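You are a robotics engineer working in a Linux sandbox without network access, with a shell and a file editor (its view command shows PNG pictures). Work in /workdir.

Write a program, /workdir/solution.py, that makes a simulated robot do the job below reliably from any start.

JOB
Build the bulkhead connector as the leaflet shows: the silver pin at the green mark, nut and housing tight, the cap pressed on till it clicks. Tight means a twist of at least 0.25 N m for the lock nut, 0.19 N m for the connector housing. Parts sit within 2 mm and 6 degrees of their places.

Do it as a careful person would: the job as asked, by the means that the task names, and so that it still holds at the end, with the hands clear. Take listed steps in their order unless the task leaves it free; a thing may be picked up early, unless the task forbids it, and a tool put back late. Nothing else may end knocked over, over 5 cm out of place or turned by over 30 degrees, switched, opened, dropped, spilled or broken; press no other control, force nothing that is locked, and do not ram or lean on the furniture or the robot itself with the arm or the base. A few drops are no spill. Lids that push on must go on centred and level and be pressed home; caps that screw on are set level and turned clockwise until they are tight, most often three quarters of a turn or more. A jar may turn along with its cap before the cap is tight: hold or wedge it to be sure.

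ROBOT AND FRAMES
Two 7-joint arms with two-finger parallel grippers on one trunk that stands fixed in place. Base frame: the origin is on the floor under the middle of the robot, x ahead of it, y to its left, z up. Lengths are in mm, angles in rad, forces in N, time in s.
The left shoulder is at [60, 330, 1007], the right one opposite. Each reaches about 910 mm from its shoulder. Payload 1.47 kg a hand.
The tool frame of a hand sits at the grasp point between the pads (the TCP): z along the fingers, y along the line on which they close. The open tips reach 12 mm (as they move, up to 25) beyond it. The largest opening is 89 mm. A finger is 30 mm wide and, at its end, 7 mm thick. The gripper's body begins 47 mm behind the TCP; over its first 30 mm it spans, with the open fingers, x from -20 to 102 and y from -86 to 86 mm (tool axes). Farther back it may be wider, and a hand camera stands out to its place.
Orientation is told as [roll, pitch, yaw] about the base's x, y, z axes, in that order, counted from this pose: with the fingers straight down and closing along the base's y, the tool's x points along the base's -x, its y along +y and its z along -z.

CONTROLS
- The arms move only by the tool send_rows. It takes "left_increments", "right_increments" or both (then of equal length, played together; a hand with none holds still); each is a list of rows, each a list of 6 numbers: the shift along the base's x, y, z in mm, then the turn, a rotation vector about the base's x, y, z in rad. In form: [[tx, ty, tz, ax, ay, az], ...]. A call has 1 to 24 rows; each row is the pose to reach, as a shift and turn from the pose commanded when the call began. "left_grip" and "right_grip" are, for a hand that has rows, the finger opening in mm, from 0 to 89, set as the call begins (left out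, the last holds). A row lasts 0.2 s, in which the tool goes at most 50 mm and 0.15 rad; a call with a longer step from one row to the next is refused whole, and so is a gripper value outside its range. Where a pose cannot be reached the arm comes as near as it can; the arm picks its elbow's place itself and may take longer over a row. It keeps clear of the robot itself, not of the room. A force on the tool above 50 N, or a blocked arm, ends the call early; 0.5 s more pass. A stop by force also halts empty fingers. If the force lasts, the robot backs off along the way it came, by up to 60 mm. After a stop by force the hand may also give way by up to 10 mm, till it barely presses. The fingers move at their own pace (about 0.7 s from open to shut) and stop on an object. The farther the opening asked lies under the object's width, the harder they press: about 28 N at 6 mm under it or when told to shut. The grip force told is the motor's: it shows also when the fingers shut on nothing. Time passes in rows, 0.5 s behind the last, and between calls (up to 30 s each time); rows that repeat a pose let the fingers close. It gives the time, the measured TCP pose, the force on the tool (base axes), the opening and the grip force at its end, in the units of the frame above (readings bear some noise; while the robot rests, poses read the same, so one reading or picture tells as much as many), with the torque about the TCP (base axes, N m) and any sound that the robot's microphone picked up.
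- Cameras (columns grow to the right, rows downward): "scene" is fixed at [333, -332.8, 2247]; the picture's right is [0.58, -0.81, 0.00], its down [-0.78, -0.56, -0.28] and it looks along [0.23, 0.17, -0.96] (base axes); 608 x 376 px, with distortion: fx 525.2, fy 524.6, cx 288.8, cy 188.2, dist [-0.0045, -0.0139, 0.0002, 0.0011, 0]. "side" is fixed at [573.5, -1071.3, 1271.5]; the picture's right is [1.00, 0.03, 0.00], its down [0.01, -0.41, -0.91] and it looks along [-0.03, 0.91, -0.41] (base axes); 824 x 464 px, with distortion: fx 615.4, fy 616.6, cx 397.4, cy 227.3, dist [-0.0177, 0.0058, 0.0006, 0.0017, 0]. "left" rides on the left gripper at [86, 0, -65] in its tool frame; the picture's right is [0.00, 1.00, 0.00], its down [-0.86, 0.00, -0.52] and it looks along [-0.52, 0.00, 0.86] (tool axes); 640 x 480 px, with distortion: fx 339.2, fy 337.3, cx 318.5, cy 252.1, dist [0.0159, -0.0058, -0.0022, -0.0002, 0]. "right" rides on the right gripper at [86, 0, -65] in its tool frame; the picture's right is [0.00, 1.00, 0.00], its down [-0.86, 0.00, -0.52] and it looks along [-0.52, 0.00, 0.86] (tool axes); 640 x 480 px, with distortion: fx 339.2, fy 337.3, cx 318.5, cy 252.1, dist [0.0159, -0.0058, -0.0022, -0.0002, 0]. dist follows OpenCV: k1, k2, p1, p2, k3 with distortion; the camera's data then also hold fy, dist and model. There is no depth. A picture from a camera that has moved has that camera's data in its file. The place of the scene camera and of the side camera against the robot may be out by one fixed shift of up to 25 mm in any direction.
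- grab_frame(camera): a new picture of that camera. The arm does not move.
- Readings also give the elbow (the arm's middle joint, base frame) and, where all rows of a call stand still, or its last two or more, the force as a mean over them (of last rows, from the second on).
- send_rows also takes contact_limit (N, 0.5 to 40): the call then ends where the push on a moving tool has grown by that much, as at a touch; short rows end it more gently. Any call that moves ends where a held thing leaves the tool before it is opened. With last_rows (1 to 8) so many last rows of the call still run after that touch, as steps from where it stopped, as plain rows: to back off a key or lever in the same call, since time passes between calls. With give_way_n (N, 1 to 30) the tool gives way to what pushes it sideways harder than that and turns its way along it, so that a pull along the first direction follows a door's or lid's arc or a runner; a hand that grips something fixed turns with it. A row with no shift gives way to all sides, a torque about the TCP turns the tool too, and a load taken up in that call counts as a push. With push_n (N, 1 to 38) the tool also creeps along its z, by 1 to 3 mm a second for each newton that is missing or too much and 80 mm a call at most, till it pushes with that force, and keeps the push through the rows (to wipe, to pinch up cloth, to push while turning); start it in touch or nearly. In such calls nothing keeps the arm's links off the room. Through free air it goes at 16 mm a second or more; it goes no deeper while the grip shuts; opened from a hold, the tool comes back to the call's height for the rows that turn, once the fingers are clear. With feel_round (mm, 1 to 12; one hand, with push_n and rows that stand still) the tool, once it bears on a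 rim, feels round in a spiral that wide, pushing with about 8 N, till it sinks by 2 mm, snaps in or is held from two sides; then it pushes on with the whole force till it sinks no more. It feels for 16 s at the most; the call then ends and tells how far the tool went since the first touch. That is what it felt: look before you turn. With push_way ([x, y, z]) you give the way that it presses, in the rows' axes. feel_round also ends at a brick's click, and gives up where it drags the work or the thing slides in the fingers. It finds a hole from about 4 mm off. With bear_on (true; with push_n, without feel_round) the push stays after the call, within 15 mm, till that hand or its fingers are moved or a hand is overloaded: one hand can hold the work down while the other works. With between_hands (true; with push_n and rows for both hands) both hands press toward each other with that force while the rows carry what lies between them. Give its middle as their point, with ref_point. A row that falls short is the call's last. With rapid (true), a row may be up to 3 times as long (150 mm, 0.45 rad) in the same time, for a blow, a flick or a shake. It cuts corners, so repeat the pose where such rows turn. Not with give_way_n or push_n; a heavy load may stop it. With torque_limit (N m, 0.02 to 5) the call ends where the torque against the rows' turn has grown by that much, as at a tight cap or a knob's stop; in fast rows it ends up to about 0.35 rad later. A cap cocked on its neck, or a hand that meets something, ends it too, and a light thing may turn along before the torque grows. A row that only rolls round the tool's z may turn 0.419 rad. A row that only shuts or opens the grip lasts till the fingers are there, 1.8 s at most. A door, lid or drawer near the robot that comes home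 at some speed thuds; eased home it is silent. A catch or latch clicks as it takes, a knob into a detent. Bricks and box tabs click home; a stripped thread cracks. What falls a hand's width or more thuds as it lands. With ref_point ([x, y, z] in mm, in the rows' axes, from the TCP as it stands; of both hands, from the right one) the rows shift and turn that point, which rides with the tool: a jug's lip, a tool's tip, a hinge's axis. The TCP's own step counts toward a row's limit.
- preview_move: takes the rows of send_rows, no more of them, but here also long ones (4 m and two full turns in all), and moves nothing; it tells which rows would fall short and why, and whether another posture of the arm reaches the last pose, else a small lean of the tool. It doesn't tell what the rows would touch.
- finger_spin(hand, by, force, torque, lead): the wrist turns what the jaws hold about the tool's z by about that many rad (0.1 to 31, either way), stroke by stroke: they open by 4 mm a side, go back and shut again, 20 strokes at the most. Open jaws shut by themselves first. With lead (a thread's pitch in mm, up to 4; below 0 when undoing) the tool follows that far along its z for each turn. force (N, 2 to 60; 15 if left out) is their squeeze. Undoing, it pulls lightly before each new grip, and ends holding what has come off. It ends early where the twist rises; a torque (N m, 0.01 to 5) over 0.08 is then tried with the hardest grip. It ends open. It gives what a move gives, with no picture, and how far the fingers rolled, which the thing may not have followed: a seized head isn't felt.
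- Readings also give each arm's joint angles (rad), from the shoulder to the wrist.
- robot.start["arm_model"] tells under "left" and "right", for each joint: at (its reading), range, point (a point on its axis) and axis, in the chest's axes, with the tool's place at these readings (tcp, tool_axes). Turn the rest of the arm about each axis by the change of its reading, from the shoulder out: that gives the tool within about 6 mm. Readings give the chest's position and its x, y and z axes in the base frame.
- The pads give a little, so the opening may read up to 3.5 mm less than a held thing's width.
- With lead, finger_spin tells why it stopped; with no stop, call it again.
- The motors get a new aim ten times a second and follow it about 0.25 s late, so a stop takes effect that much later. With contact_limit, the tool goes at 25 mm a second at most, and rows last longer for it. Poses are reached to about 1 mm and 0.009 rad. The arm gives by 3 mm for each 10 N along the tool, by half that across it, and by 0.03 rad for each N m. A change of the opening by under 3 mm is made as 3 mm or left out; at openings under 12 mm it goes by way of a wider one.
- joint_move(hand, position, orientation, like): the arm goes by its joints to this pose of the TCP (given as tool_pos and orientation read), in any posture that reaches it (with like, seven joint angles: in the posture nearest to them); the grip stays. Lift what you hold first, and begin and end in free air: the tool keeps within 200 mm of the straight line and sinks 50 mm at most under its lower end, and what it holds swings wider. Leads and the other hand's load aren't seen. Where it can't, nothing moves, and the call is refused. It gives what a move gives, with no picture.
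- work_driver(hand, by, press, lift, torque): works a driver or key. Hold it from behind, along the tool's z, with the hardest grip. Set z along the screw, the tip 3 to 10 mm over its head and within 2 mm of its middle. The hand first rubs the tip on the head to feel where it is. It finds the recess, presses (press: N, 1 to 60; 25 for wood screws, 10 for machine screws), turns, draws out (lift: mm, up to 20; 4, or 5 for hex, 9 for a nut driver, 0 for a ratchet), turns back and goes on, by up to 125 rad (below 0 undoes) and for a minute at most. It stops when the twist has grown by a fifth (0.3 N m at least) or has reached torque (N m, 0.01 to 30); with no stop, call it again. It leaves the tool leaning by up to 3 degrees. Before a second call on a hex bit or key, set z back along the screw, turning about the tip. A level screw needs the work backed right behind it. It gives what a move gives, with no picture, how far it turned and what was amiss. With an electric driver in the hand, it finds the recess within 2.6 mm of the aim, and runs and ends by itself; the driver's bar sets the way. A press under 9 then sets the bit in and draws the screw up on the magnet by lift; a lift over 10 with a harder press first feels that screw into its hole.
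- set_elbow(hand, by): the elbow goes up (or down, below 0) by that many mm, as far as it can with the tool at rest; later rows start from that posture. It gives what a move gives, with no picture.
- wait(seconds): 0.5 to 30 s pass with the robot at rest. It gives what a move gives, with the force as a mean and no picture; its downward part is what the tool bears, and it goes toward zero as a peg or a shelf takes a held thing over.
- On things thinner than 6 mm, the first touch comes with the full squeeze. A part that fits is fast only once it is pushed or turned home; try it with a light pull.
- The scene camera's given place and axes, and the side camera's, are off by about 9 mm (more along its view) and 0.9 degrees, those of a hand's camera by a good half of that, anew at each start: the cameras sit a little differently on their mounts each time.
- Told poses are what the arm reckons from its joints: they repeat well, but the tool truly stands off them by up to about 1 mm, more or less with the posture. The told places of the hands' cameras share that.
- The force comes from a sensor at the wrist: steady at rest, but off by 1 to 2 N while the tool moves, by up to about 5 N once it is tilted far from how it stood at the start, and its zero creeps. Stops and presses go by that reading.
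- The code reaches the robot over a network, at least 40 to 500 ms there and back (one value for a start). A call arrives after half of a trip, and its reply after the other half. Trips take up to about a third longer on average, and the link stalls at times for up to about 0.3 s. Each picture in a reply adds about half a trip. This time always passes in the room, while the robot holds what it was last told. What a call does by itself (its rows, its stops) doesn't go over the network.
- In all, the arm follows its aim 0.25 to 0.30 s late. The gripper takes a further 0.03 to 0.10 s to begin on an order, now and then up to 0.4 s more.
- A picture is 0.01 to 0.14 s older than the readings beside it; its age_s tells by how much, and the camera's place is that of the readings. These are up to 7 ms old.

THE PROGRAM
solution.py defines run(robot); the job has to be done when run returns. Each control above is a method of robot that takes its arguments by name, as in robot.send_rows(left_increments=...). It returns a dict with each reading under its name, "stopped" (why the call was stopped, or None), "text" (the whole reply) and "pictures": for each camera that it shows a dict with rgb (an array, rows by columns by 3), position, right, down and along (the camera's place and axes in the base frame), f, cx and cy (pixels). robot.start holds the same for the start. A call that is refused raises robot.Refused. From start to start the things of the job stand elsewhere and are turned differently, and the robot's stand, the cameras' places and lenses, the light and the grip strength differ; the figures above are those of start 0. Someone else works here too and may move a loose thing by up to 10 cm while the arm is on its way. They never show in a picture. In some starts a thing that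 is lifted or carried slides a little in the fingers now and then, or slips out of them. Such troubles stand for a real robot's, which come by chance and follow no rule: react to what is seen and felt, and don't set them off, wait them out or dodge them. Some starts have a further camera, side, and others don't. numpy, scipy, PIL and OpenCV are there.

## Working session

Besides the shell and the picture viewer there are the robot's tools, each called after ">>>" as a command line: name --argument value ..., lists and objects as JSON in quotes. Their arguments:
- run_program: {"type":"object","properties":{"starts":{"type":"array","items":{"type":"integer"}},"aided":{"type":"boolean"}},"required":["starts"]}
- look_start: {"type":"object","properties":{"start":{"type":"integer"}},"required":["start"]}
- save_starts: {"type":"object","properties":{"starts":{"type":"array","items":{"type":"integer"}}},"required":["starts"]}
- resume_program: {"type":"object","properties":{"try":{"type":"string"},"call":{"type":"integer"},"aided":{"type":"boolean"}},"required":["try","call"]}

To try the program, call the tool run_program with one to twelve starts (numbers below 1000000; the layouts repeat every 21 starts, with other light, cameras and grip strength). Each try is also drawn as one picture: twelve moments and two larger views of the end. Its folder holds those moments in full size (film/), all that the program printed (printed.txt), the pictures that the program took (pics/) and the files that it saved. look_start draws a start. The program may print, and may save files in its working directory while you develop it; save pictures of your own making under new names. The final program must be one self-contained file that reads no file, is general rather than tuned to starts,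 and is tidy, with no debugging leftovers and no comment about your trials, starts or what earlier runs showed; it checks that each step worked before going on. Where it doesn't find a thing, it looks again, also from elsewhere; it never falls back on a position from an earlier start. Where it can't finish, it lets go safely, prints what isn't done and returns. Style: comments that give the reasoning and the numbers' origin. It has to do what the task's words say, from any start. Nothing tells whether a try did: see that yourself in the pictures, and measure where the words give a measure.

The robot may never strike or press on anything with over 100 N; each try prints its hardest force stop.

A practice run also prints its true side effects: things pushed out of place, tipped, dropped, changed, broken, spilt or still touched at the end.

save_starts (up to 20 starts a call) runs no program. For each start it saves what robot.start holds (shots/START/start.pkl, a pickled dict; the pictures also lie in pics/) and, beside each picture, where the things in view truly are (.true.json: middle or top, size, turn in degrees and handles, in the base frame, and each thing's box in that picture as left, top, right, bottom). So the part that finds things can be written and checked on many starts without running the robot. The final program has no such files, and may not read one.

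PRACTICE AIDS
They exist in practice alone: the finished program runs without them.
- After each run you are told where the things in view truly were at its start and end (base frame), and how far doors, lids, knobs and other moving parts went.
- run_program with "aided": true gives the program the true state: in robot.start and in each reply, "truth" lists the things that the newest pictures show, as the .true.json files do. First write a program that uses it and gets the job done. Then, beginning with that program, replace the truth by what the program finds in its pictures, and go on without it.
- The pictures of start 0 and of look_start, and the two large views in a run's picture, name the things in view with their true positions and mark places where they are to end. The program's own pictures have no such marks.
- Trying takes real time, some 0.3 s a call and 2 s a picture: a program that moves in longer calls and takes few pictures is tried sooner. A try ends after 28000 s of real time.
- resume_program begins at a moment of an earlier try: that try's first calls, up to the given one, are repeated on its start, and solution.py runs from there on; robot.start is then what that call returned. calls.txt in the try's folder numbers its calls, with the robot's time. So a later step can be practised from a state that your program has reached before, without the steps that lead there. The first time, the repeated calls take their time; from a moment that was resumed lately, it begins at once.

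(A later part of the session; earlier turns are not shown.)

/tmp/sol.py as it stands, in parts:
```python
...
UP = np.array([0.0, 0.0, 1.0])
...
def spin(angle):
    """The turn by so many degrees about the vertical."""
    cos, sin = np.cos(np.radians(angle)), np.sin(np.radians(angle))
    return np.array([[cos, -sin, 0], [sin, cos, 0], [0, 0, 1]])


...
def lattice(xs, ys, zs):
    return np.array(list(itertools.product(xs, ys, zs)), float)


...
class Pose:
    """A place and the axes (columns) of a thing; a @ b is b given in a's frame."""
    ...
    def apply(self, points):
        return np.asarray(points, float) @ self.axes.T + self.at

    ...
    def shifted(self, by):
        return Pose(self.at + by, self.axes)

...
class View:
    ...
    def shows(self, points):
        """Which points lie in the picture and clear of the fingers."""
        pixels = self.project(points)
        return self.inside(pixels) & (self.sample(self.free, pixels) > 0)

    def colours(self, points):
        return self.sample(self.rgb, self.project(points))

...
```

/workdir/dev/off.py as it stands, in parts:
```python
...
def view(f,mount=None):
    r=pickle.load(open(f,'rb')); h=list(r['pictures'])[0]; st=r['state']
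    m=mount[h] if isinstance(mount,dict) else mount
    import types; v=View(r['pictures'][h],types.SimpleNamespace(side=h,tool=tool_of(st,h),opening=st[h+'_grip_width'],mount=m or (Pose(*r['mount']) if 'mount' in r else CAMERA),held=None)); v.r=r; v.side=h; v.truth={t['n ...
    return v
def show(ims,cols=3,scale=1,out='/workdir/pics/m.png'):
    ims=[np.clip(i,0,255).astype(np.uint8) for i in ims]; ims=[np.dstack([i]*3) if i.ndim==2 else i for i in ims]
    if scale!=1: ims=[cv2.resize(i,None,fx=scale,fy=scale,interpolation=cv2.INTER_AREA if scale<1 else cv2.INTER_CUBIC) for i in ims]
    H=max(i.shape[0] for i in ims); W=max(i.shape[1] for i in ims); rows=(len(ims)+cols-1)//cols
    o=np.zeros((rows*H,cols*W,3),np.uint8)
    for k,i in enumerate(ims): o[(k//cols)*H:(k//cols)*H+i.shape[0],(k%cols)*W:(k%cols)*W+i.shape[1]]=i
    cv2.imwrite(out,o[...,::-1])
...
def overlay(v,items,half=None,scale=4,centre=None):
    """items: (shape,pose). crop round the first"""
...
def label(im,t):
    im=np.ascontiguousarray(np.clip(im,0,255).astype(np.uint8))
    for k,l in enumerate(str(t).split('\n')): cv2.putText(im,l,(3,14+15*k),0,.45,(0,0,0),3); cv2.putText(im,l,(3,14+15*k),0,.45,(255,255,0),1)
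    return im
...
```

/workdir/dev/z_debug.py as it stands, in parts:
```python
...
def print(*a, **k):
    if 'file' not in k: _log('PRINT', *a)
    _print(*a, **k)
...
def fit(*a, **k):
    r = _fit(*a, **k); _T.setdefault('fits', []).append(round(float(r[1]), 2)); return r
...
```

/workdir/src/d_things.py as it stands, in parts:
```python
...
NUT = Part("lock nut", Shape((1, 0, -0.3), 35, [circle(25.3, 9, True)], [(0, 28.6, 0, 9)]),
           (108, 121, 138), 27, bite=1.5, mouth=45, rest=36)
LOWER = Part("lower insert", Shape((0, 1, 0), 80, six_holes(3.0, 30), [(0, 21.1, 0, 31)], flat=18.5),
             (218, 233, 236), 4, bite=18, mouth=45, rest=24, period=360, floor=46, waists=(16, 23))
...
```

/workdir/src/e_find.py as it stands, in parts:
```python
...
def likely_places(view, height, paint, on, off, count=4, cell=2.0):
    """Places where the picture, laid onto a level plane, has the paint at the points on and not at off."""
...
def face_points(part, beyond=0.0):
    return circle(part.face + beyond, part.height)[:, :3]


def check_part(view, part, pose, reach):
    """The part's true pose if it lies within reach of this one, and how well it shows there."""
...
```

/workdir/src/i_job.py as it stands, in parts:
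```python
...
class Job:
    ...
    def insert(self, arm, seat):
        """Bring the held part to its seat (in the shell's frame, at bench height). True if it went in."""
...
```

```bash
cd /workdir && sed -n '/STEP gasket/,$p' runs/025_start6/log.txt | cut -c1-230; echo ======; sed -n '/STEP nut/,$p' runs/025_start11/log.txt | cut -c1-230 | head -70; echo =====; cat runs/025_start13/log.txt | cut -c1-200
```

```text
STEP gasket call 35 cpu 13
 take gasket left h-9 lean 19 -> h-23 lean 19 gap 4 [716.1 221.4 754. ] yaw 0.0 tilt 0.0 to [715.6  50.1 785.7] spare 133 85
  look v016_gasket_take call 38
  resight [713.8 220.9 754. ] yaw -0.0 tilt 0.0 [0.84] err [-1.2  0.9 -0. ] dyaw 0.0 truetilt 0
    l lower t98 n11 [721.1 246.7 782.5] e [ 0.5 -0.5  0.1] h-9 F [-1.5  0.1  0.2] Mz 0.02 w 12.4 0.0 
    l grip t99 n1 [720.9 246.8 782.3] e [-0.2  0.1 -0.2] h-9 F [-1.4  0.   0.2] Mz 0.02 w 4.0 24.7 
  look v017_gasket_insert call 44
  inhand gasket moved [-3.1 -0.6  0.8] [-2.5 -2.6  1.2] [0.15, 0.6] | before err [ 1.9  0.5 -1.6] dyaw 0.0 truetilt 3 | after err [-1.3  1.2 -0.9] dyaw 0.0 truetilt 3
  anchor [714.1  52.3 740.7] yaw -0.1 tilt 0.0 | shell [-0.3 -0.1 -0. ] yaw 0.0 tilt 0.0 [([715.0, 50.0], -90.0)] [0.87, 0.65]
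  look v018_gasket_insert call 46
  inhand gasket moved [0.  0.1 0.2] [ 0.3  0.2 -0.2] [0.58, 0.58] | before err [-1.2  1.5 -1.1] dyaw 0.0 truetilt 1 | after err [-1.1  1.6 -0.9] dyaw 0.0 truetilt 1
  anchor [714.2  52.3 740.8] yaw -0.2 tilt 0.0 | shell [-0.3 -0.3 -0. ] yaw 0.0 tilt 0.0 [([715.0, 50.0], -90.0)] [0.84, 0.65]
    l lower t111 n8 [731.2  72.9 814.1] e [-0.1 -0.3 -0.3] h-25 F [-1.2 -0.1 -0.1] Mz 0.03 w 4.0 24.6 
    l grip t112 n1 [731.2  73.  814.1] e [0.  0.1 0. ] h-25 F [-1.1 -0.1 -0.1] Mz 0.03 w 14.1 0.0 
    l lower t125 n15 [713.7  51.8 788.3] e [-0.3 -0.2 -0.4] h67 F [-0.5  0.2  0.5] Mz 0.01 w 54.0 0.1 
    l press t128 n8 [714.9  51.6 787.1] e [ 1.2 -0.2 -1.2] h67 F [-5.4  2.2  9.9] Mz 0.02 w 56.1 7.0 
    l glide t129 n7 [714.1  52.2 809.5] e [ -0.8   0.6 -21.6] h67 F [-0.2  0.3 -0.4] Mz 0.0 w 53.1 0.0 ['stopped in row 4 (left hand): the held thing left the tool; the commanded pose is now the measured one']
  press gasket (10, 90) above -3.6
    l lower t141 n15 [713.9  52.4 788.9] e [-0.1  0.4  0.2] h-23 F [-0.2  0.1  0.6] Mz 0.02 w 53.1 0.3 
    l press t143 n8 [714.5  51.9 788.2] e [ 0.6 -0.5 -0.7] h-23 F [-4.1  2.1  9.9] Mz 0.0 w 54.0 2.2 
    l glide t145 n7 [713.5  52.5 824.5] e [-1.   0.6 -7.7] h-23 F [ 0.   0.1 -0.2] Mz 0.0 w 53.1 0.0 
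  press gasket (10, 0) above -2.5
    l lower t154 n15 [714.4  52.1 788.6] e [ 0.4  0.1 -0.1] h22 F [0.  0.2 0.2] Mz 0.01 w 53.1 0.1 
    l press t156 n8 [715.1  51.3 788.2] e [ 0.7 -0.8 -0.4] h22 F [-3.2  2.  10.1] Mz 0.04 w 54.0 2.5 
    l glide t158 n7 [714.   52.  823.3] e [-1.1  0.7 -8.9] h22 F [ 0.   0.  -0.4] Mz 0.0 w 53.1 0.1 
  press gasket (10, 45) above -2.5
    l lower t169 n15 [713.7  52.1 789.2] e [-0.3  0.1  0.5] h-68 F [-0.1  0.2 -0.3] Mz 0.01 w 53.1 0.0 
    l press t171 n8 [714.9  51.8 788.6] e [ 1.2 -0.3 -0.6] h-69 F [-3.3  2.  10. ] Mz -0.03 w 54.0 1.9 
    l glide t173 n7 [713.9  52.1 823.8] e [-1.   0.3 -8.8] h-69 F [ 0.1  0.1 -0.4] Mz 0.0 w 53.1 0.1 
  press gasket (10, -45) above -2.1
    l lower t187 n15 [714.4  51.7 788.8] e [ 0.4 -0.3  0.1] h67 F [-0.1  0.1  0.1] Mz 0.0 w 53.1 0.0 
    l press t189 n8 [714.9  51.6 787.1] e [ 0.5 -0.1 -1.7] h67 F [-5.2  2.1 10.5] Mz 0.0 w 56.1 7.2 
    l glide t191 n7 [714.2  52.7 807.9] e [ -0.7   1.1 -23.2] h67 F [ 0.  -0.2  0.1] Mz 0.01 w 53.1 0.0 ['stopped in row 4 (left hand): the held thing left the tool; the commanded pose is now the measured one']
  press gasket (10, 90) above -3.6
    l lower t203 n15 [713.6  52.7 788.8] e [-0.4  0.7  0.1] h-23 F [0.2 0.1 0.2] Mz 0.01 w 53.1 0.2 
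    l press t205 n8 [714.6  52.1 788.4] e [ 1.  -0.6 -0.4] h-23 F [-3.7  1.5  9.6] Mz 0.0 w 54.0 2.6 
    l glide t207 n7 [713.9  52.4 824.1] e [-0.7  0.3 -8.3] h-23 F [ 0.2  0.2 -0.3] Mz 0.0 w 53.1 0.0 
  press gasket (10, 0) above -2.3
PRINT Stopped: the gasket does not lie flat on the flange. Not done: gasket, lock nut, lower insert, pins, seal disc, upper insert, housing, coding ring, cap.
END call 87 cpu 14
======
STEP nut call 61 cpu 14
 take lock nut right h44 lean 19 -> h29 lean 19 gap 7 [565.7 157.2 740. ] yaw -0.0 tilt 0.0 to [664.    0.2 775.3] spare 98 113
  look v018_nut_take call 65
  resight [565.8 158.1 740. ] yaw -0.0 tilt 0.0 [0.79] err [-0.2  1.1 -0.5] dyaw 0.0 truetilt 0
    r lower t163 n4 [565.3 157.8 767. ] e [-0.2  0.   0.5] h44 F [ 0.2  0.1 -0.3] Mz 0.02 w 70.9 0.0 
    r grip t165 n1 [565.4 157.6 767. ] e [ 0.1 -0.2  0. ] h44 F [ 0.4  0.3 -0.4] Mz 0.01 w 57.6 27.5 
    r glide t168 n7 [565.4 157.8 824. ] e [ 0.   0.2 -0. ] h44 F [ 0.3 -0.1 -0.4] Mz 0.01 w 50.4 0.1 ['stopped in row 7 (right hand): the held thing left the tool; the commanded pose is now the measured one']
PRINT the lock nut slipped out of the fingers; looking again
  look v019_nut_look_at call 73
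 take lock nut right h44 lean 19 -> h29 lean 19 gap 7 [569.6 156.4 740. ] yaw -0.0 tilt 0.0 to [664.    0.2 775.3] spare 96 113
  look v020_nut_take call 77
  resight [569.6 157.5 740. ] yaw 0.0 tilt 0.0 [0.76] err [-0.4  1.5 -0.5] dyaw 0.0 truetilt 0
    r lower t190 n5 [569.3 156.8 766.6] e [ 0.  -0.4  0.1] h43 F [ 0.4  0.2 -0.1] Mz 0.01 w 70.5 0.1 
    r grip t192 n1 [569.3 156.9 766.5] e [ 0.   0.1 -0.1] h44 F [ 0.6 -0.2  0. ] Mz 0.01 w 57.2 27.6 
  look v021_nut_insert call 83
  inhand lock nut moved [0. 0. 0.] [0. 0. 0.] [0.61, 0.43] | before err [ 0.2  1.1 -0.7] dyaw 0.0 truetilt 0 | after err [ 0.2  1.1 -0.7] dyaw 0.0 truetilt 0
  anchor [664.9   1.3 739.8] yaw 0.4 tilt 0.0 | shell [-0.3 -0.2 -0. ] yaw 0.2 tilt 0.0 [([665.0, 0.0], -90.0)] [1.0, 1.0]
    r lower t203 n15 [664.5   0.8 802.5] e [0.3 0.1 1.7] h29 F [0.1 1.5 2.4] Mz 0.05 w 57.2 28.1 
    r grip t204 n1 [664.7  -0.2 800.6] e [ 0.2 -1.  -1.9] h29 F [ 0.4  0.  -0.3] Mz 0.02 w 67.6 0.2 
  look v022_nut_look_at call 90
  anchor [664.8   1.6 740.1] yaw 0.3 tilt 0.0 | shell [-0.1 -0.4 -0. ] yaw 0.0 tilt 0.0 [([665.0, 0.0], -90.0)] [0.97, 0.98]
  inspect lock nut want 36 [ 0.2  0.1 35.6] yaw 0.0 tilt 1.2 [0.88] err [-0.2  1.3  0.1] dyaw 0.0 truetilt 0
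    l lower t222 n5 [665.4   0.3 792.2] e [ 0.7 -0.8  0.6] h91 F [ 0.1  0.2 -0.3] Mz 0.02 w 70.9 0.1 
    l grip t224 n1 [665.1   0.1 792.8] e [-0.3 -0.2  0.6] h91 F [-0.7  0.   0.5] Mz 0.01 w 57.2 28.3 
    l tighten t233 n39 [664.6   0.2 791.4] e [-0.1 -0.9  1. ] h-128 F [-0.4 -2.5  2.4] Mz 0.03 w 57.2 28.2 
    l grip t234 n1 [664.9   1.5 790.3] e [ 0.3  1.3 -1.1] h-128 F [ 0.  -0.1 -0.1] Mz 0.01 w 71.2 0.1 
    l grip t245 n1 [664.9   1.  791.9] e [0.2 0.1 0.2] h92 F [-0.2  0.2  0.1] Mz 0.0 w 57.2 27.7 
    l tighten t255 n39 [664.2   0.3 790.6] e [-0.5 -0.8  0.2] h-129 F [-0.1 -2.8  2.2] Mz 0.04 w 57.2 27.8 
    l grip t256 n1 [664.3   1.5 790.1] e [ 0.1  1.2 -0.5] h-129 F [ 0.1  0.2 -0.3] Mz 0.01 w 70.9 0.2 
    l grip t267 n1 [664.7   0.6 791.6] e [ 0.  -0.1  0.5] h91 F [ 0.2 -0.2 -0.3] Mz 0.01 w 57.6 28.0 
    l tighten t276 n39 [664.4   0.6 790.6] e [-0.3 -0.5  0.2] h-128 F [-0.2 -3.4 -0.4] Mz 0.05 w 57.6 27.3 
    l grip t277 n1 [664.7   1.5 790.6] e [0.3 0.9 0. ] h-128 F [-0.3 -0.2 -0.2] Mz 0.01 w 70.9 0.1 
    l grip t288 n1 [664.4   0.7 791.1] e [-0.1  0.   0. ] h91 F [-0.6  0.2  0.5] Mz 0.01 w 57.2 28.0 
    l tighten t297 n39 [664.7   0.3 790.3] e [ 0.  -0.8 -0.1] h-129 F [-0.2 -3.  -0.2] Mz 0.03 w 57.2 28.1 
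    l grip t298 n1 [665.    1.5 791. ] e [0.3 1.2 0.7] h-129 F [ 0.1 -0.1 -0.2] Mz 0.02 w 71.2 0.1 
    l grip t309 n1 [664.7   1.  791.4] e [-0.1 -0.1  0.2] h91 F [-0.2  0.   0.5] Mz 0.0 w 57.6 27.8 
    l tighten t318 n39 [664.2   0.4 790.6] e [-0.5 -0.7  0.2] h-128 F [-0.2 -3.4  0.1] Mz 0.04 w 57.6 28.0 
    l grip t320 n1 [664.9   1.1 790. ] e [ 0.7  0.7 -0.6] h-129 F [ 0.4  0.  -0.2] Mz 0.01 w 71.2 0.1 
    l grip t330 n1 [664.3   0.9 792.5] e [0.  0.  0.4] h91 F [ 0.8  0.  -0.2] Mz 0.0 w 57.6 27.8 
    l tighten t340 n39 [664.8   0.5 791. ] e [ 0.1 -0.6  0.6] h-129 F [ 0.  -2.9  1.9] Mz 0.04 w 57.6 28.0 
    l grip t341 n1 [665.2   1.6 789.8] e [ 0.4  1.1 -1.2] h-129 F [ 0.4  0.3 -0.1] Mz 0.0 w 71.2 0.1 
    l grip t352 n1 [664.6   0.5 791.9] e [0.  0.1 0. ] h92 F [ 0.   0.2 -0.2] Mz 0.01 w 57.2 27.4 
    l tighten t357 n39 [664.8   0.9 791.3] e [ 0.1 -0.2  0.9] h-31 F [ 1.1 -2.2  0.8] Mz 0.05 w 57.2 27.9 ['stopped in row 22 (left hand): the torque grew by the amount asked; the commanded pose is now the measured one']
    l bear t358 n3 [664.5   0.5 791.2] e [-0.3 -0.4 -0.1] h-32 F [ 0.  -1.   0.3] Mz 0.25 w 57.2 28.4 
    l bear t360 n3 [664.5   0.5 791.2] e [0. 0. 0.] h-34 F [-0.1  0.   0. ] Mz 0.31 w 57.2 28.1 
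    l bear t361 n3 [664.5   0.5 791.2] e [0. 0. 0.] h-36 F [-0.4  0.2  0.5] Mz 0.34 w 57.2 27.9 
    l bear t362 n3 [664.5   0.5 791.2] e [0. 0. 0.] h-37 F [-0.3  0.   0.2] Mz 0.43 w 57.2 27.7 
    l grip t363 n1 [664.5   0.5 791.2] e [0. 0. 0.] h-38 F [-0.3  0.1 -0.3] Mz 0.0 w 71.2 0.0 
  look v023_nut_look_at call 142
  anchor [664.7   0.1 739.2] yaw -0.1 tilt 0.0 | shell [-0.1 -0.1 -0. ] yaw -0.6 tilt 0.0 [([665.0, 0.0], -91.0)] [0.96, 1.0]
  inspect lock nut want 28 [ 0.3 -0.1 31.1] yaw 0.0 tilt 1.9 [0.47] err [-0.1 -0.1  2.8] dyaw 0.0 truetilt 0
PRINT Stopped: the lock nut has jammed on its thread. Not done: lock nut, lower insert, pins, seal disc, upper insert, housing, coding ring, cap.
END call 144 cpu 16
=====
STEP survey call 0 cpu 0
  unwind left [ 479.8  400.  1000.1] [-0.012, -0.415, -0.166, 2.461, -0.009, 0.747, -0.169] 
  unwind right [ 480.4 -399.6 1000.3] [-0.045, -0.412, -0.133, 2.463, 0.007, 0.744, -0.182] 
  look v001_survey_look_at call 4
  look v002_survey_look_at call 6
  look v003_survey_look_at call 9
  look v004_survey_look_at call 11
  look v005_survey_look_at call 14
  look v006_survey_look_at call 16
  look v007_survey_look_at call 18
  look v008_survey_look_at call 20
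  look v009_survey_look_at call 22
  calib left [-2.1 -5.5  4.6] [-0.21, -1.17, 0.52] [664.9 -49.5 741. ] yaw 0.0 tilt 0.0
  look v010_survey_look_at call 25
  look v011_survey_look_at call 27
  look v012_survey_look_at call 29
  look v013_survey_look_at call 31
  look v014_survey_look_at call 33
  calib right [1.6 5.2 7.3] [0.26, 0.21, -0.13] [665.6 -50.4 741.5] yaw -0.2 tilt 0.0
  look v015_survey_look_at call 35
  look v016_survey_look_at call 37
  look v017_survey_look_at call 39
  look v018_survey_look_at call 41
  look v019_survey_look_at call 44
  look v020_survey_look_at call 46
  look v021_survey_look_at call 48
  look v022_survey_look_at call 50
PRINT Stopped: the lower insert is nowhere to be seen. Not done: finding the parts, gasket, lock nut, lower insert, pins, seal disc, upper insert, housing, coding ring, cap.
END call 52 cpu 10
```

```bash
cd /workdir && cat > /tmp/a.py <<'E'
import sys; sys.path.insert(0,'/workdir/dev')
from off import *
ims=[]
for f in sorted(glob.glob('runs/025_start13/v*.pkl')):
    v=view(f); p=np.array([574,-208,771.])
    if not v.shows(p[None]).all(): continue
    pl=likely_places(v,771,LOWER.paint,np.vstack([face_points(LOWER),face_points(LOWER,14)]),face_points(LOWER,23.1))
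    pose=Pose(np.array([574,-209,740.]),spin(-1))
    print(f,pl[:,:2].tolist(),check_part(v,LOWER,pose,8)[0],fit([v],LOWER.shape,pose,(3,3,.01,.01,.01,5))[1],v.colours(pose.apply(face_points(LOWER))).mean(0),v.colours(pose.apply(lattice([18],[-2,0,2],[31]))).mean(0))
    ims.append(label(overlay(v,[(LOWER.shape,pose)],half=60,scale=320),f[-25:]))
v=view('runs/025_start11/v023_nut_look_at.pkl'); sh=Pose(*v.r['bench']['shell'])
ims.append(overlay(v,[(NUT.shape,sh.shifted(28*UP))],half=90,scale=320)); ims.append(overlay(v,[(NUT.shape,sh.shifted(31.1*UP))],half=90,scale=320))
show(ims,4)
E
python /tmp/a.py
```

```text
runs/025_start13/v002_survey_look_at.pkl [[584.0, -218.0], [896.0, 180.0], [950.0, -10.0], [950.0, 198.0]] 0.0 0.20408163265306123 [160.85 167.08 169.44] [188.48 195.01 198.22]
runs/025_start13/v003_survey_look_at.pkl [[566.0, -204.0], [946.0, -64.0], [880.0, 168.0], [926.0, 2.0]] 0.0 0.23809523809523808 [141.78 167.43 155.51] [76.56 86.01 95.49]
runs/025_start13/v007_survey_look_at.pkl [[578.0, -218.0], [652.0, -232.0], [688.0, -212.0], [692.0, -94.0]] 0.835820895522388 0.061224489795918366 [174.74 180.93 179.88] [182.68 202.55 192.14]
runs/025_start13/v009_survey_look_at.pkl [[576.0, -218.0], [672.0, -270.0], [670.0, 54.0], [640.0, -94.0]] 0.831081081081081 0.053691275167785234 [188.96 197.33 197.8 ] [160.98 201.13 177.22]
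runs/025_start13/v011_survey_look_at.pkl [[650.0, 70.0], [642.0, -200.0], [498.0, -138.0], [638.0, -18.0]] 0.0 0.1509433962264151 [186.22 190.24 185.9 ] [124.36 129.21 124.52]
runs/025_start13/v012_survey_look_at.pkl [[558.0, -214.0], [678.0, -206.0], [678.0, -268.0], [634.0, -86.0]] 0.0 0.17307692307692307 [123.68 128.87 128.  ] [ 7.91 10.59 12.32]
runs/025_start13/v013_survey_look_at.pkl [[572.0, -206.0], [660.0, -224.0], [690.0, -6.0], [628.0, -68.0]] 0.6050420168067226 0.058333333333333334 [204.02 225.95 212.9 ] [145.06 151.9  148.78]
runs/025_start13/v014_survey_look_at.pkl [[566.0, -210.0], [636.0, -226.0], [634.0, -72.0], [686.0, -228.0]] 0.0 0.1925925925925926 [143.58 171.43 148.37] [115.49 120.55 110.15]
runs/025_start13/v015_survey_look_at.pkl [[576.0, -208.0], [670.0, -200.0], [684.0, -266.0], [648.0, -268.0]] 0.0 0.9731543624161074 [200.2  211.78 219.27] [ 88.34 155.61 106.98]
runs/025_start13/v016_survey_look_at.pkl [[576.0, -208.0], [982.0, -190.0], [952.0, -68.0], [934.0, -2.0]] 0.0 0.95 [203.24 217.46 220.62] [132.1  181.76 146.97]
runs/025_start13/v017_survey_look_at.pkl [[576.0, -208.0], [688.0, -90.0], [640.0, -90.0], [642.0, -16.0]] 0.0 1.0 [210.11 222.51 229.97] [114.04 179.05 134.53]
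runs/025_start13/v019_survey_look_at.pkl [[576.0, -208.0], [676.0, -278.0], [640.0, -12.0], [688.0, -12.0]] 0.0 0.9115646258503401 [201.2  209.7  216.94] [103.85 164.37 120.89]
```

View /workdir/pics/m.png

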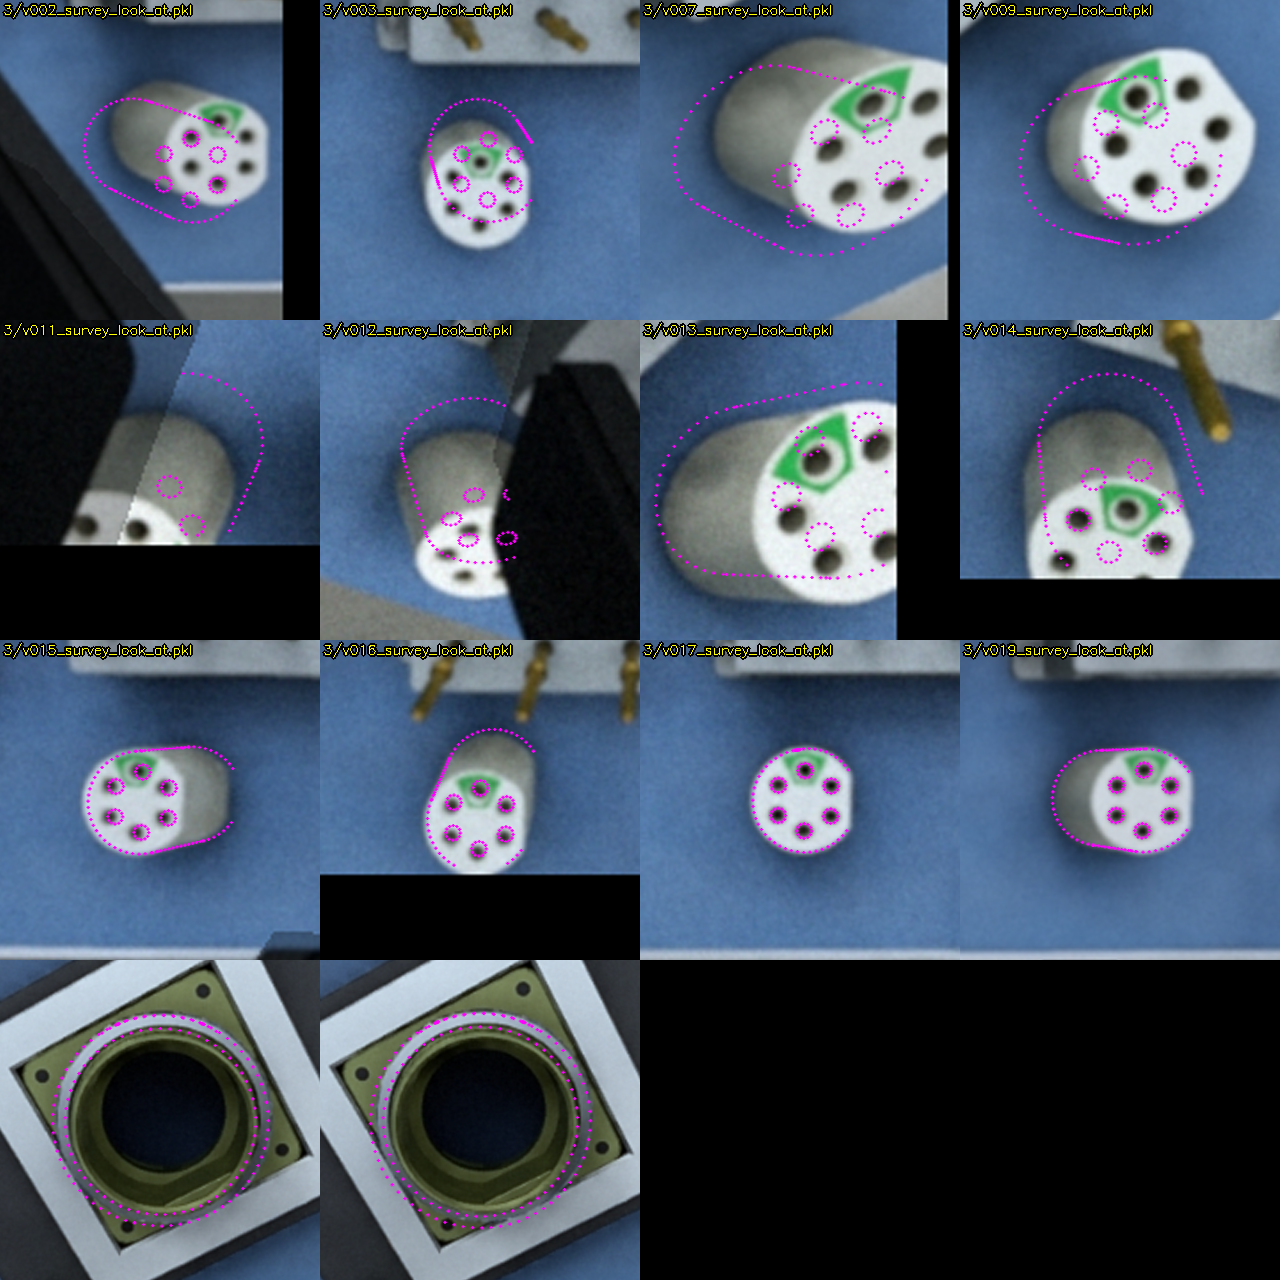

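```bash
cd /workdir && cat > /tmp/b.py <<'E'
import glob,re
for f in sorted(glob.glob('runs/02[3-9]*/log.txt')):
    step=None; tot={}; h0=None; res={}
    for l in open(f):
        if l.startswith('STEP'): step=l.split()[1]
        m=re.match(r'\s+[lr] (grip|tighten|bear) t\d+ n\d+ .* h(-?\d+) F .* Mz (\S+) w (\S+) (\S+)',l)
        if m and step in('nut','housing'):
            h=int(m[2])
            if m[1]=='grip': h0=h
            else:
                tot[step]=tot.get(step,0)+h0-h; h0=h; res[step]=(m[3],m[5])
        if 'inspect' in l and ('want 28' in l or 'want 38' in l): res[step]=res[step]+(re.sub(r'\s+',' ',l.split('want')[1][:60]),)
    print(f[5:17],tot,res)
E
python /tmp/b.py; grep -h "press gasket" runs/02[3-5]*/log.txt | awk '{print $NF}' | tr '\n' ' '
```

```text
023_start2/l {'nut': 1448, 'housing': 1070} {'nut': ('0.39', '28.0', ' 28 [ 0.3 -0.2 28.6] yaw 0.0 tilt 1.5 [0.65] err [ 0.2 -0.1 '), 'housing': ('0.3', '28.1', ' 38 [-0.1 0.1 38.5] yaw 0.0 tilt 0.6 [0.58] err [ 0.1 0.3 ')}
023_start3/l {'nut': 1454, 'housing': 1072} {'nut': ('0.41', '24.4', ' 28 [ 0.2 -0.1 27.7] yaw 0.0 tilt 1.2 [0.71] err [1. 0.1 0.'), 'housing': ('0.31', '23.7', ' 38 [ 1.1 1.1 38.4] yaw -0.0 tilt 1.1 [0.66] err [ 0.6 0.6')}
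024_start0/l {'nut': 1445, 'housing': 1072} {'nut': ('0.37', '27.7', ' 28 [ 0.2 -0. 27.6] yaw 0.0 tilt 2.1 [0.61] err [ 0. -0.2 '), 'housing': ('0.29', '28.0', ' 38 [ 0.5 0.6 37.8] yaw -0.0 tilt 0.6 [0.56] err [-0. 0.1')}
024_start1/l {'nut': 1450, 'housing': 1072} {'nut': ('0.54', '28.0', ' 28 [-0.1 0.4 29.1] yaw 0.0 tilt 2.4 [0.57] err [-0.1 -0.1 '), 'housing': ('0.31', '27.8', ' 38 [ 0.5 0.5 37.9] yaw 0.0 tilt 0.9 [0.65] err [-0. -0.3 ')}
024_start4/l {'nut': 1453, 'housing': 1071} {'nut': ('0.45', '28.1', ' 28 [ 0.3 -0.3 30.7] yaw 0.0 tilt 0.8 [0.59] err [ 0.5 -0.8 '), 'housing': ('0.28', '28.1', ' 38 [-0.2 0.3 37.9] yaw 0.0 tilt 0.5 [0.51] err [ 0. -0.6 ')}
024_start5/l {'nut': 1453, 'housing': 1074} {'nut': ('0.42', '28.2', ' 28 [ 0.3 -0.1 27.3] yaw 0.0 tilt 1.3 [0.64] err [ 0.6 -0.4 '), 'housing': ('0.34', '27.7', ' 38 [ 0.1 -0.1 37.6] yaw 0.0 tilt 0.2 [0.57] err [ 0.1 -0.4 ')}
024_start6/l {} {}
024_start7/l {'nut': 1454} {'nut': ('0.46', '27.9', ' 28 [ 0.1 -0.1 27. ] yaw 0.0 tilt 1.9 [0.66] err [ 0.5 -0.3 ')}
024_start8/l {'nut': 1450, 'housing': 1073} {'nut': ('0.4', '27.9', ' 28 [ 0. -0.1 28.2] yaw 0.0 tilt 2.3 [0.64] err [0.7 1.1 0.'), 'housing': ('0.32', '27.3', ' 38 [ 0.4 0.8 38.4] yaw -0.0 tilt 0.8 [0.56] err [1.1 2.1 0')}
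024_start9/l {'nut': 1456, 'housing': 1073} {'nut': ('0.4', '28.2', ' 28 [-0. 0.2 31.2] yaw 0.0 tilt 2.3 [0.63] err [-0.7 -0.5 '), 'housing': ('0.3', '28.0', ' 38 [ 0. -1.3 38.1] yaw 0.0 tilt 1.0 [0.63] err [-0.4 -1.3 ')}
025_start10/ {'nut': 1453, 'housing': 1073} {'nut': ('0.41', '22.3', ' 28 [ 0.3 0.1 27.9] yaw -0.0 tilt 1.9 [0.67] err [-0.2 -0.2'), 'housing': ('0.31', '21.6', ' 38 [-0.5 0. 37.7] yaw 0.0 tilt 1.3 [0.62] err [-1.6 0.2 ')}
025_start11/ {'nut': 1447} {'nut': ('0.43', '27.7', ' 28 [ 0.3 -0.1 31.1] yaw 0.0 tilt 1.9 [0.47] err [-0.1 -0.1 ')}
025_start12/ {'nut': 1457, 'housing': 1074} {'nut': ('0.47', '21.9', ' 28 [-0. 0.2 27. ] yaw 0.0 tilt 2.9 [0.63] err [ 0.2 0.4 '), 'housing': ('0.32', '21.8', ' 38 [ 1.2 -1.4 38.5] yaw 0.0 tilt 1.8 [0.64] err [ 0.3 -0.7 ')}
025_start13/ {} {}
025_start14/ {'nut': 1449, 'housing': 1074} {'nut': ('0.47', '25.0', ' 28 [ 0.2 -0. 28.4] yaw 0.0 tilt 1.4 [0.63] err [0. 0.6 1.'), 'housing': ('0.3', '24.5', ' 38 [ 1.2 0.2 38.2] yaw 0.0 tilt 0.7 [0.7] err [ 1.3 0.3 -')}
025_start6/l {} {}
0.4 0.4 -0.1 -0.0 0.4 0.4 0.0 0.3 -0.4 -0.8 0.9 0.4 0.0 -0.2 -0.1 0.3 -0.8 0.1 -0.2 -0.2 -0.4 0.2 -0.7 0.0 -1.4 -0.7 -3.6 -2.5 -2.5 -2.1 -3.6 -2.3 
```

```bash
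cd /workdir && for r in runs/025_start1[0124] runs/024_start[05]; do echo $r; sed -n '/STEP gasket/,/STEP nut/p' $r/log.txt | grep -E "press|lower|anchor" | cut -c1-150 | tail -8; done; grep -h calib runs/025_start6/log.txt; sed -n 1,22p runs/025_start6/log.txt
```

```text
runs/025_start10
  anchor [665.  -50.8 739.3] yaw 0.1 tilt 0.0 | shell [-0.5 -0.  -0. ] yaw -0.0 tilt 0.0 [([665.0, -50.0], -90.0)] [0.97, 1.0]
    r lower t110 n9 [678.5 -74.2 812.9] e [ 0.1 -0.4 -0. ] h24 F [0.1 0.  0.4] Mz 0.02 w 4.1 19.4 
    r lower t125 n15 [664.6 -50.7 789.3] e [0.1 0.2 2.2] h115 F [-0.8 -0.3  3.6] Mz 0.02 w 54.5 1.2 
    r press t128 n8 [665.1 -50.5 788.9] e [ 0.5  0.2 -0.4] h115 F [-1.5 -1.2 10. ] Mz 0.04 w 55.2 2.8 
  press gasket (10, 90) above -0.2
    r lower t141 n15 [665.  -50.4 789.4] e [0.5 0.5 2.3] h25 F [-1.  -0.1  2.9] Mz -0.01 w 54.0 0.2 
    r press t144 n8 [665.4 -50.3 788.9] e [ 0.4  0.1 -0.5] h25 F [-3.4 -2.   9.8] Mz 0.02 w 55.2 2.1 
  press gasket (10, 0) above -0.2
runs/025_start11
  anchor [664.4   0.3 739.3] yaw -0.2 tilt 0.0 | shell [-0.5 -0.1 -0. ] yaw 0.3 tilt 0.0 [([665.0, 0.0], -90.0)] [1.0, 0.9]
    l lower t114 n8 [681.   22.2 813. ] e [0.5 0.3 0.1] h-31 F [ 0.2 -0.1 -0.2] Mz 0.0 w 4.0 25.6 
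    l lower t129 n15 [664.7   0.2 789.9] e [0.7 0.  2.7] h61 F [-0.8  0.7  3.2] Mz 0.01 w 54.3 1.3 
    l press t131 n8 [665.2  -0.2 788.8] e [ 0.5 -0.4 -1.1] h61 F [-3.4  2.2 10.5] Mz 0.01 w 56.0 5.2 
  press gasket (10, 90) above -0.4
    l lower t145 n15 [663.8  -0.1 790. ] e [-0.2 -0.3  2.8] h-28 F [-0.8  0.5  2.7] Mz 0.04 w 54.0 0.4 
    l press t147 n8 [664.1   0.2 789.4] e [ 0.3  0.3 -0.6] h-28 F [-3.4  2.   9.4] Mz 0.05 w 54.9 2.8 
  press gasket (10, 0) above 0.2
runs/025_start12
  anchor [665.    0.7 739.6] yaw -0.2 tilt 0.0 | shell [-0.6 -0.1 -0. ] yaw 0.3 tilt 0.0 [([665.0, 0.0], -90.0)] [0.99, 0.9]
    l lower t111 n8 [683.   20.4 813.9] e [ 0.7 -0.4  0.6] h-30 F [-0.2 -0.1 -0.1] Mz 0.01 w 3.9 20.4 
    l lower t126 n15 [664.8   0.3 790.1] e [ 0.4 -0.3  2.6] h62 F [-1.4  1.   4.1] Mz 0.01 w 55.0 1.8 
    l press t128 n8 [665.4  -0.1 788.8] e [ 0.6 -0.4 -1.3] h62 F [-4.1  2.5 10.1] Mz 0.01 w 57.3 6.8 
  press gasket (10, 90) above -0.7
    l lower t141 n15 [664.3   0.4 790.3] e [-0.1 -0.2  2.8] h-29 F [-1.5  0.9  3.9] Mz 0.05 w 54.2 0.9 
    l press t143 n8 [664.6   1.  789.5] e [ 0.3  0.6 -0.8] h-28 F [-5.1  3.6 10.9] Mz 0.06 w 55.8 3.7 
  press gasket (10, 0) above 0.0
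runs/025_start14
  anchor [664.8   0.6 740.1] yaw -0.2 tilt 0.0 | shell [-0.6  0.  -0. ] yaw 0.1 tilt 0.0 [([665.0, 0.0], -90.0)] [0.99, 0.85]
    l lower t116 n8 [681.1  21.6 813.4] e [-0.1 -0.3 -0.3] h-28 F [ 0.   0.2 -0.3] Mz -0.02 w 4.0 22.7 
    l lower t131 n15 [664.5   0.7 789.7] e [0.3 0.1 1.7] h61 F [-1.9  1.2  3.7] Mz -0.01 w 54.4 1.5 
    l press t133 n8 [665.    0.3 788.6] e [ 0.5 -0.4 -1.1] h61 F [-4.2  2.7  9.5] Mz 0.02 w 56.3 6.3 
  press gasket (10, 90) above -1.4
    l lower t147 n15 [664.4   0.4 789.8] e [ 0.2 -0.2  1.8] h-29 F [-0.5  0.5  2.7] Mz 0.01 w 54.0 0.0 
    l press t150 n8 [664.7   0.7 789.3] e [ 0.3  0.3 -0.5] h-29 F [-5.5  3.1 10.6] Mz 0.0 w 55.3 2.1 
  press gasket (10, 0) above -0.7
runs/024_start0
  anchor [664.9   0.1 739.1] yaw -0.3 tilt 0.0 | shell [-0.6 -0.  -0. ] yaw 0.2 tilt 0.0 [([665.0, 0.0], -90.0)] [1.0, 1.0]
    l lower t110 n2 [681.   20.  813.1] e [0.2 0.2 0.1] h-29 F [ 0.4 -0.2  0.7] Mz -0.01 w 4.0 25.7 
    l lower t125 n15 [664.8   0.3 790. ] e [0.5 0.2 3.1] h61 F [-0.6  0.7  3.3] Mz 0.0 w 54.1 0.7 
    l press t128 n8 [665.   -0.1 789.3] e [ 0.2 -0.4 -0.7] h61 F [-4.6  2.8 10.4] Mz -0.02 w 55.7 6.6 
  press gasket (10, 90) above 0.4
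    l lower t141 n15 [664.9   0.5 789.8] e [0.6 0.4 2.9] h-28 F [-1.1  0.9  4.2] Mz -0.04 w 53.1 0.9 
    l press t143 n8 [665.4   0.6 789.3] e [ 0.5  0.1 -0.5] h-29 F [-2.1  2.5  9.7] Mz -0.07 w 54.4 3.8 
  press gasket (10, 0) above 0.4
runs/024_start5
  anchor [665.4  99.9 739. ] yaw -0.2 tilt 0.0 | shell [-0.5 -0.  -0. ] yaw 0.1 tilt 0.0 [([665.0, 100.0], -90.0)] [0.99, 1.0]
    l lower t112 n3 [677.7 123.5 813.4] e [-0.1  0.9  0.5] h-24 F [ 1.2  0.  -0.5] Mz 0.0 w 3.9 25.2 
    l lower t126 n15 [665.7  99.2 794.6] e [ 0.8 -0.7  7.7] h69 F [ 2.8 -1.9  0.1] Mz -0.01 w 54.3 1.8 ['stopped in row 14 (left hand): F']
    l press t129 n8 [665.5  98.8 789.8] e [-0.2 -0.4 -4.8] h69 F [-2.1 -0.5 10.3] Mz 0.0 w 55.7 3.7 
  press gasket (10, 90) above 0.9
    l lower t142 n15 [665.5 100.4 798.6] e [ 0.6  0.5 11.7] h-21 F [ 0.1 -0.2  0.5] Mz -0.01 w 54.0 0.7 ['stopped in row 12 (left hand): F']
    l press t144 n8 [665.9  99.4 789.3] e [ 0.4 -1.  -9.3] h-21 F [-2.9  1.5 10.5] Mz -0.05 w 55.2 3.7 
  press gasket (10, 0) above 0.4
  calib left [-6.4  1.4  8.3] [-0.17, 0.72, -0.16] [714.8  51.1 738.6] yaw 0.0 tilt 0.0
  calib right [ 4.6  1.6 -2.1] [0.08, -0.09, 0.04] [715.6  50.1 740.5] yaw -0.1 tilt 0.0
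STEP survey call 0 cpu 0
  unwind left [ 480.1  399.8 1000.1] [-0.072, -0.41, -0.108, 2.461, 0.023, 0.747, -0.192] 
  unwind right [ 480.3 -400.6 1000.3] [-0.033, -0.41, -0.148, 2.457, 0.007, 0.75, -0.187] 
  look v001_survey_look_at call 4
  look v002_survey_look_at call 6
  look v003_survey_look_at call 9
  look v004_survey_look_at call 11
  look v005_survey_look_at call 14
  look v006_survey_look_at call 16
  look v007_survey_look_at call 18
  look v008_survey_look_at call 20
  look v009_survey_look_at call 22
  calib left [-6.4  1.4  8.3] [-0.17, 0.72, -0.16] [714.8  51.1 738.6] yaw 0.0 tilt 0.0
  look v010_survey_look_at call 25
  look v011_survey_look_at call 27
  look v012_survey_look_at call 29
  look v013_survey_look_at call 31
  look v014_survey_look_at call 33
  calib right [ 4.6  1.6 -2.1] [0.08, -0.09, 0.04] [715.6  50.1 740.5] yaw -0.1 tilt 0.0
  look v015_survey_look_at call 35
STEP gasket call 35 cpu 13
 take gasket left h-9 lean 19 -> h-23 lean 19 gap 4 [716.1 221.4 754. ] yaw 0.0 tilt 0.0 to [715.6  50.1 785.7] spare 133 85
```

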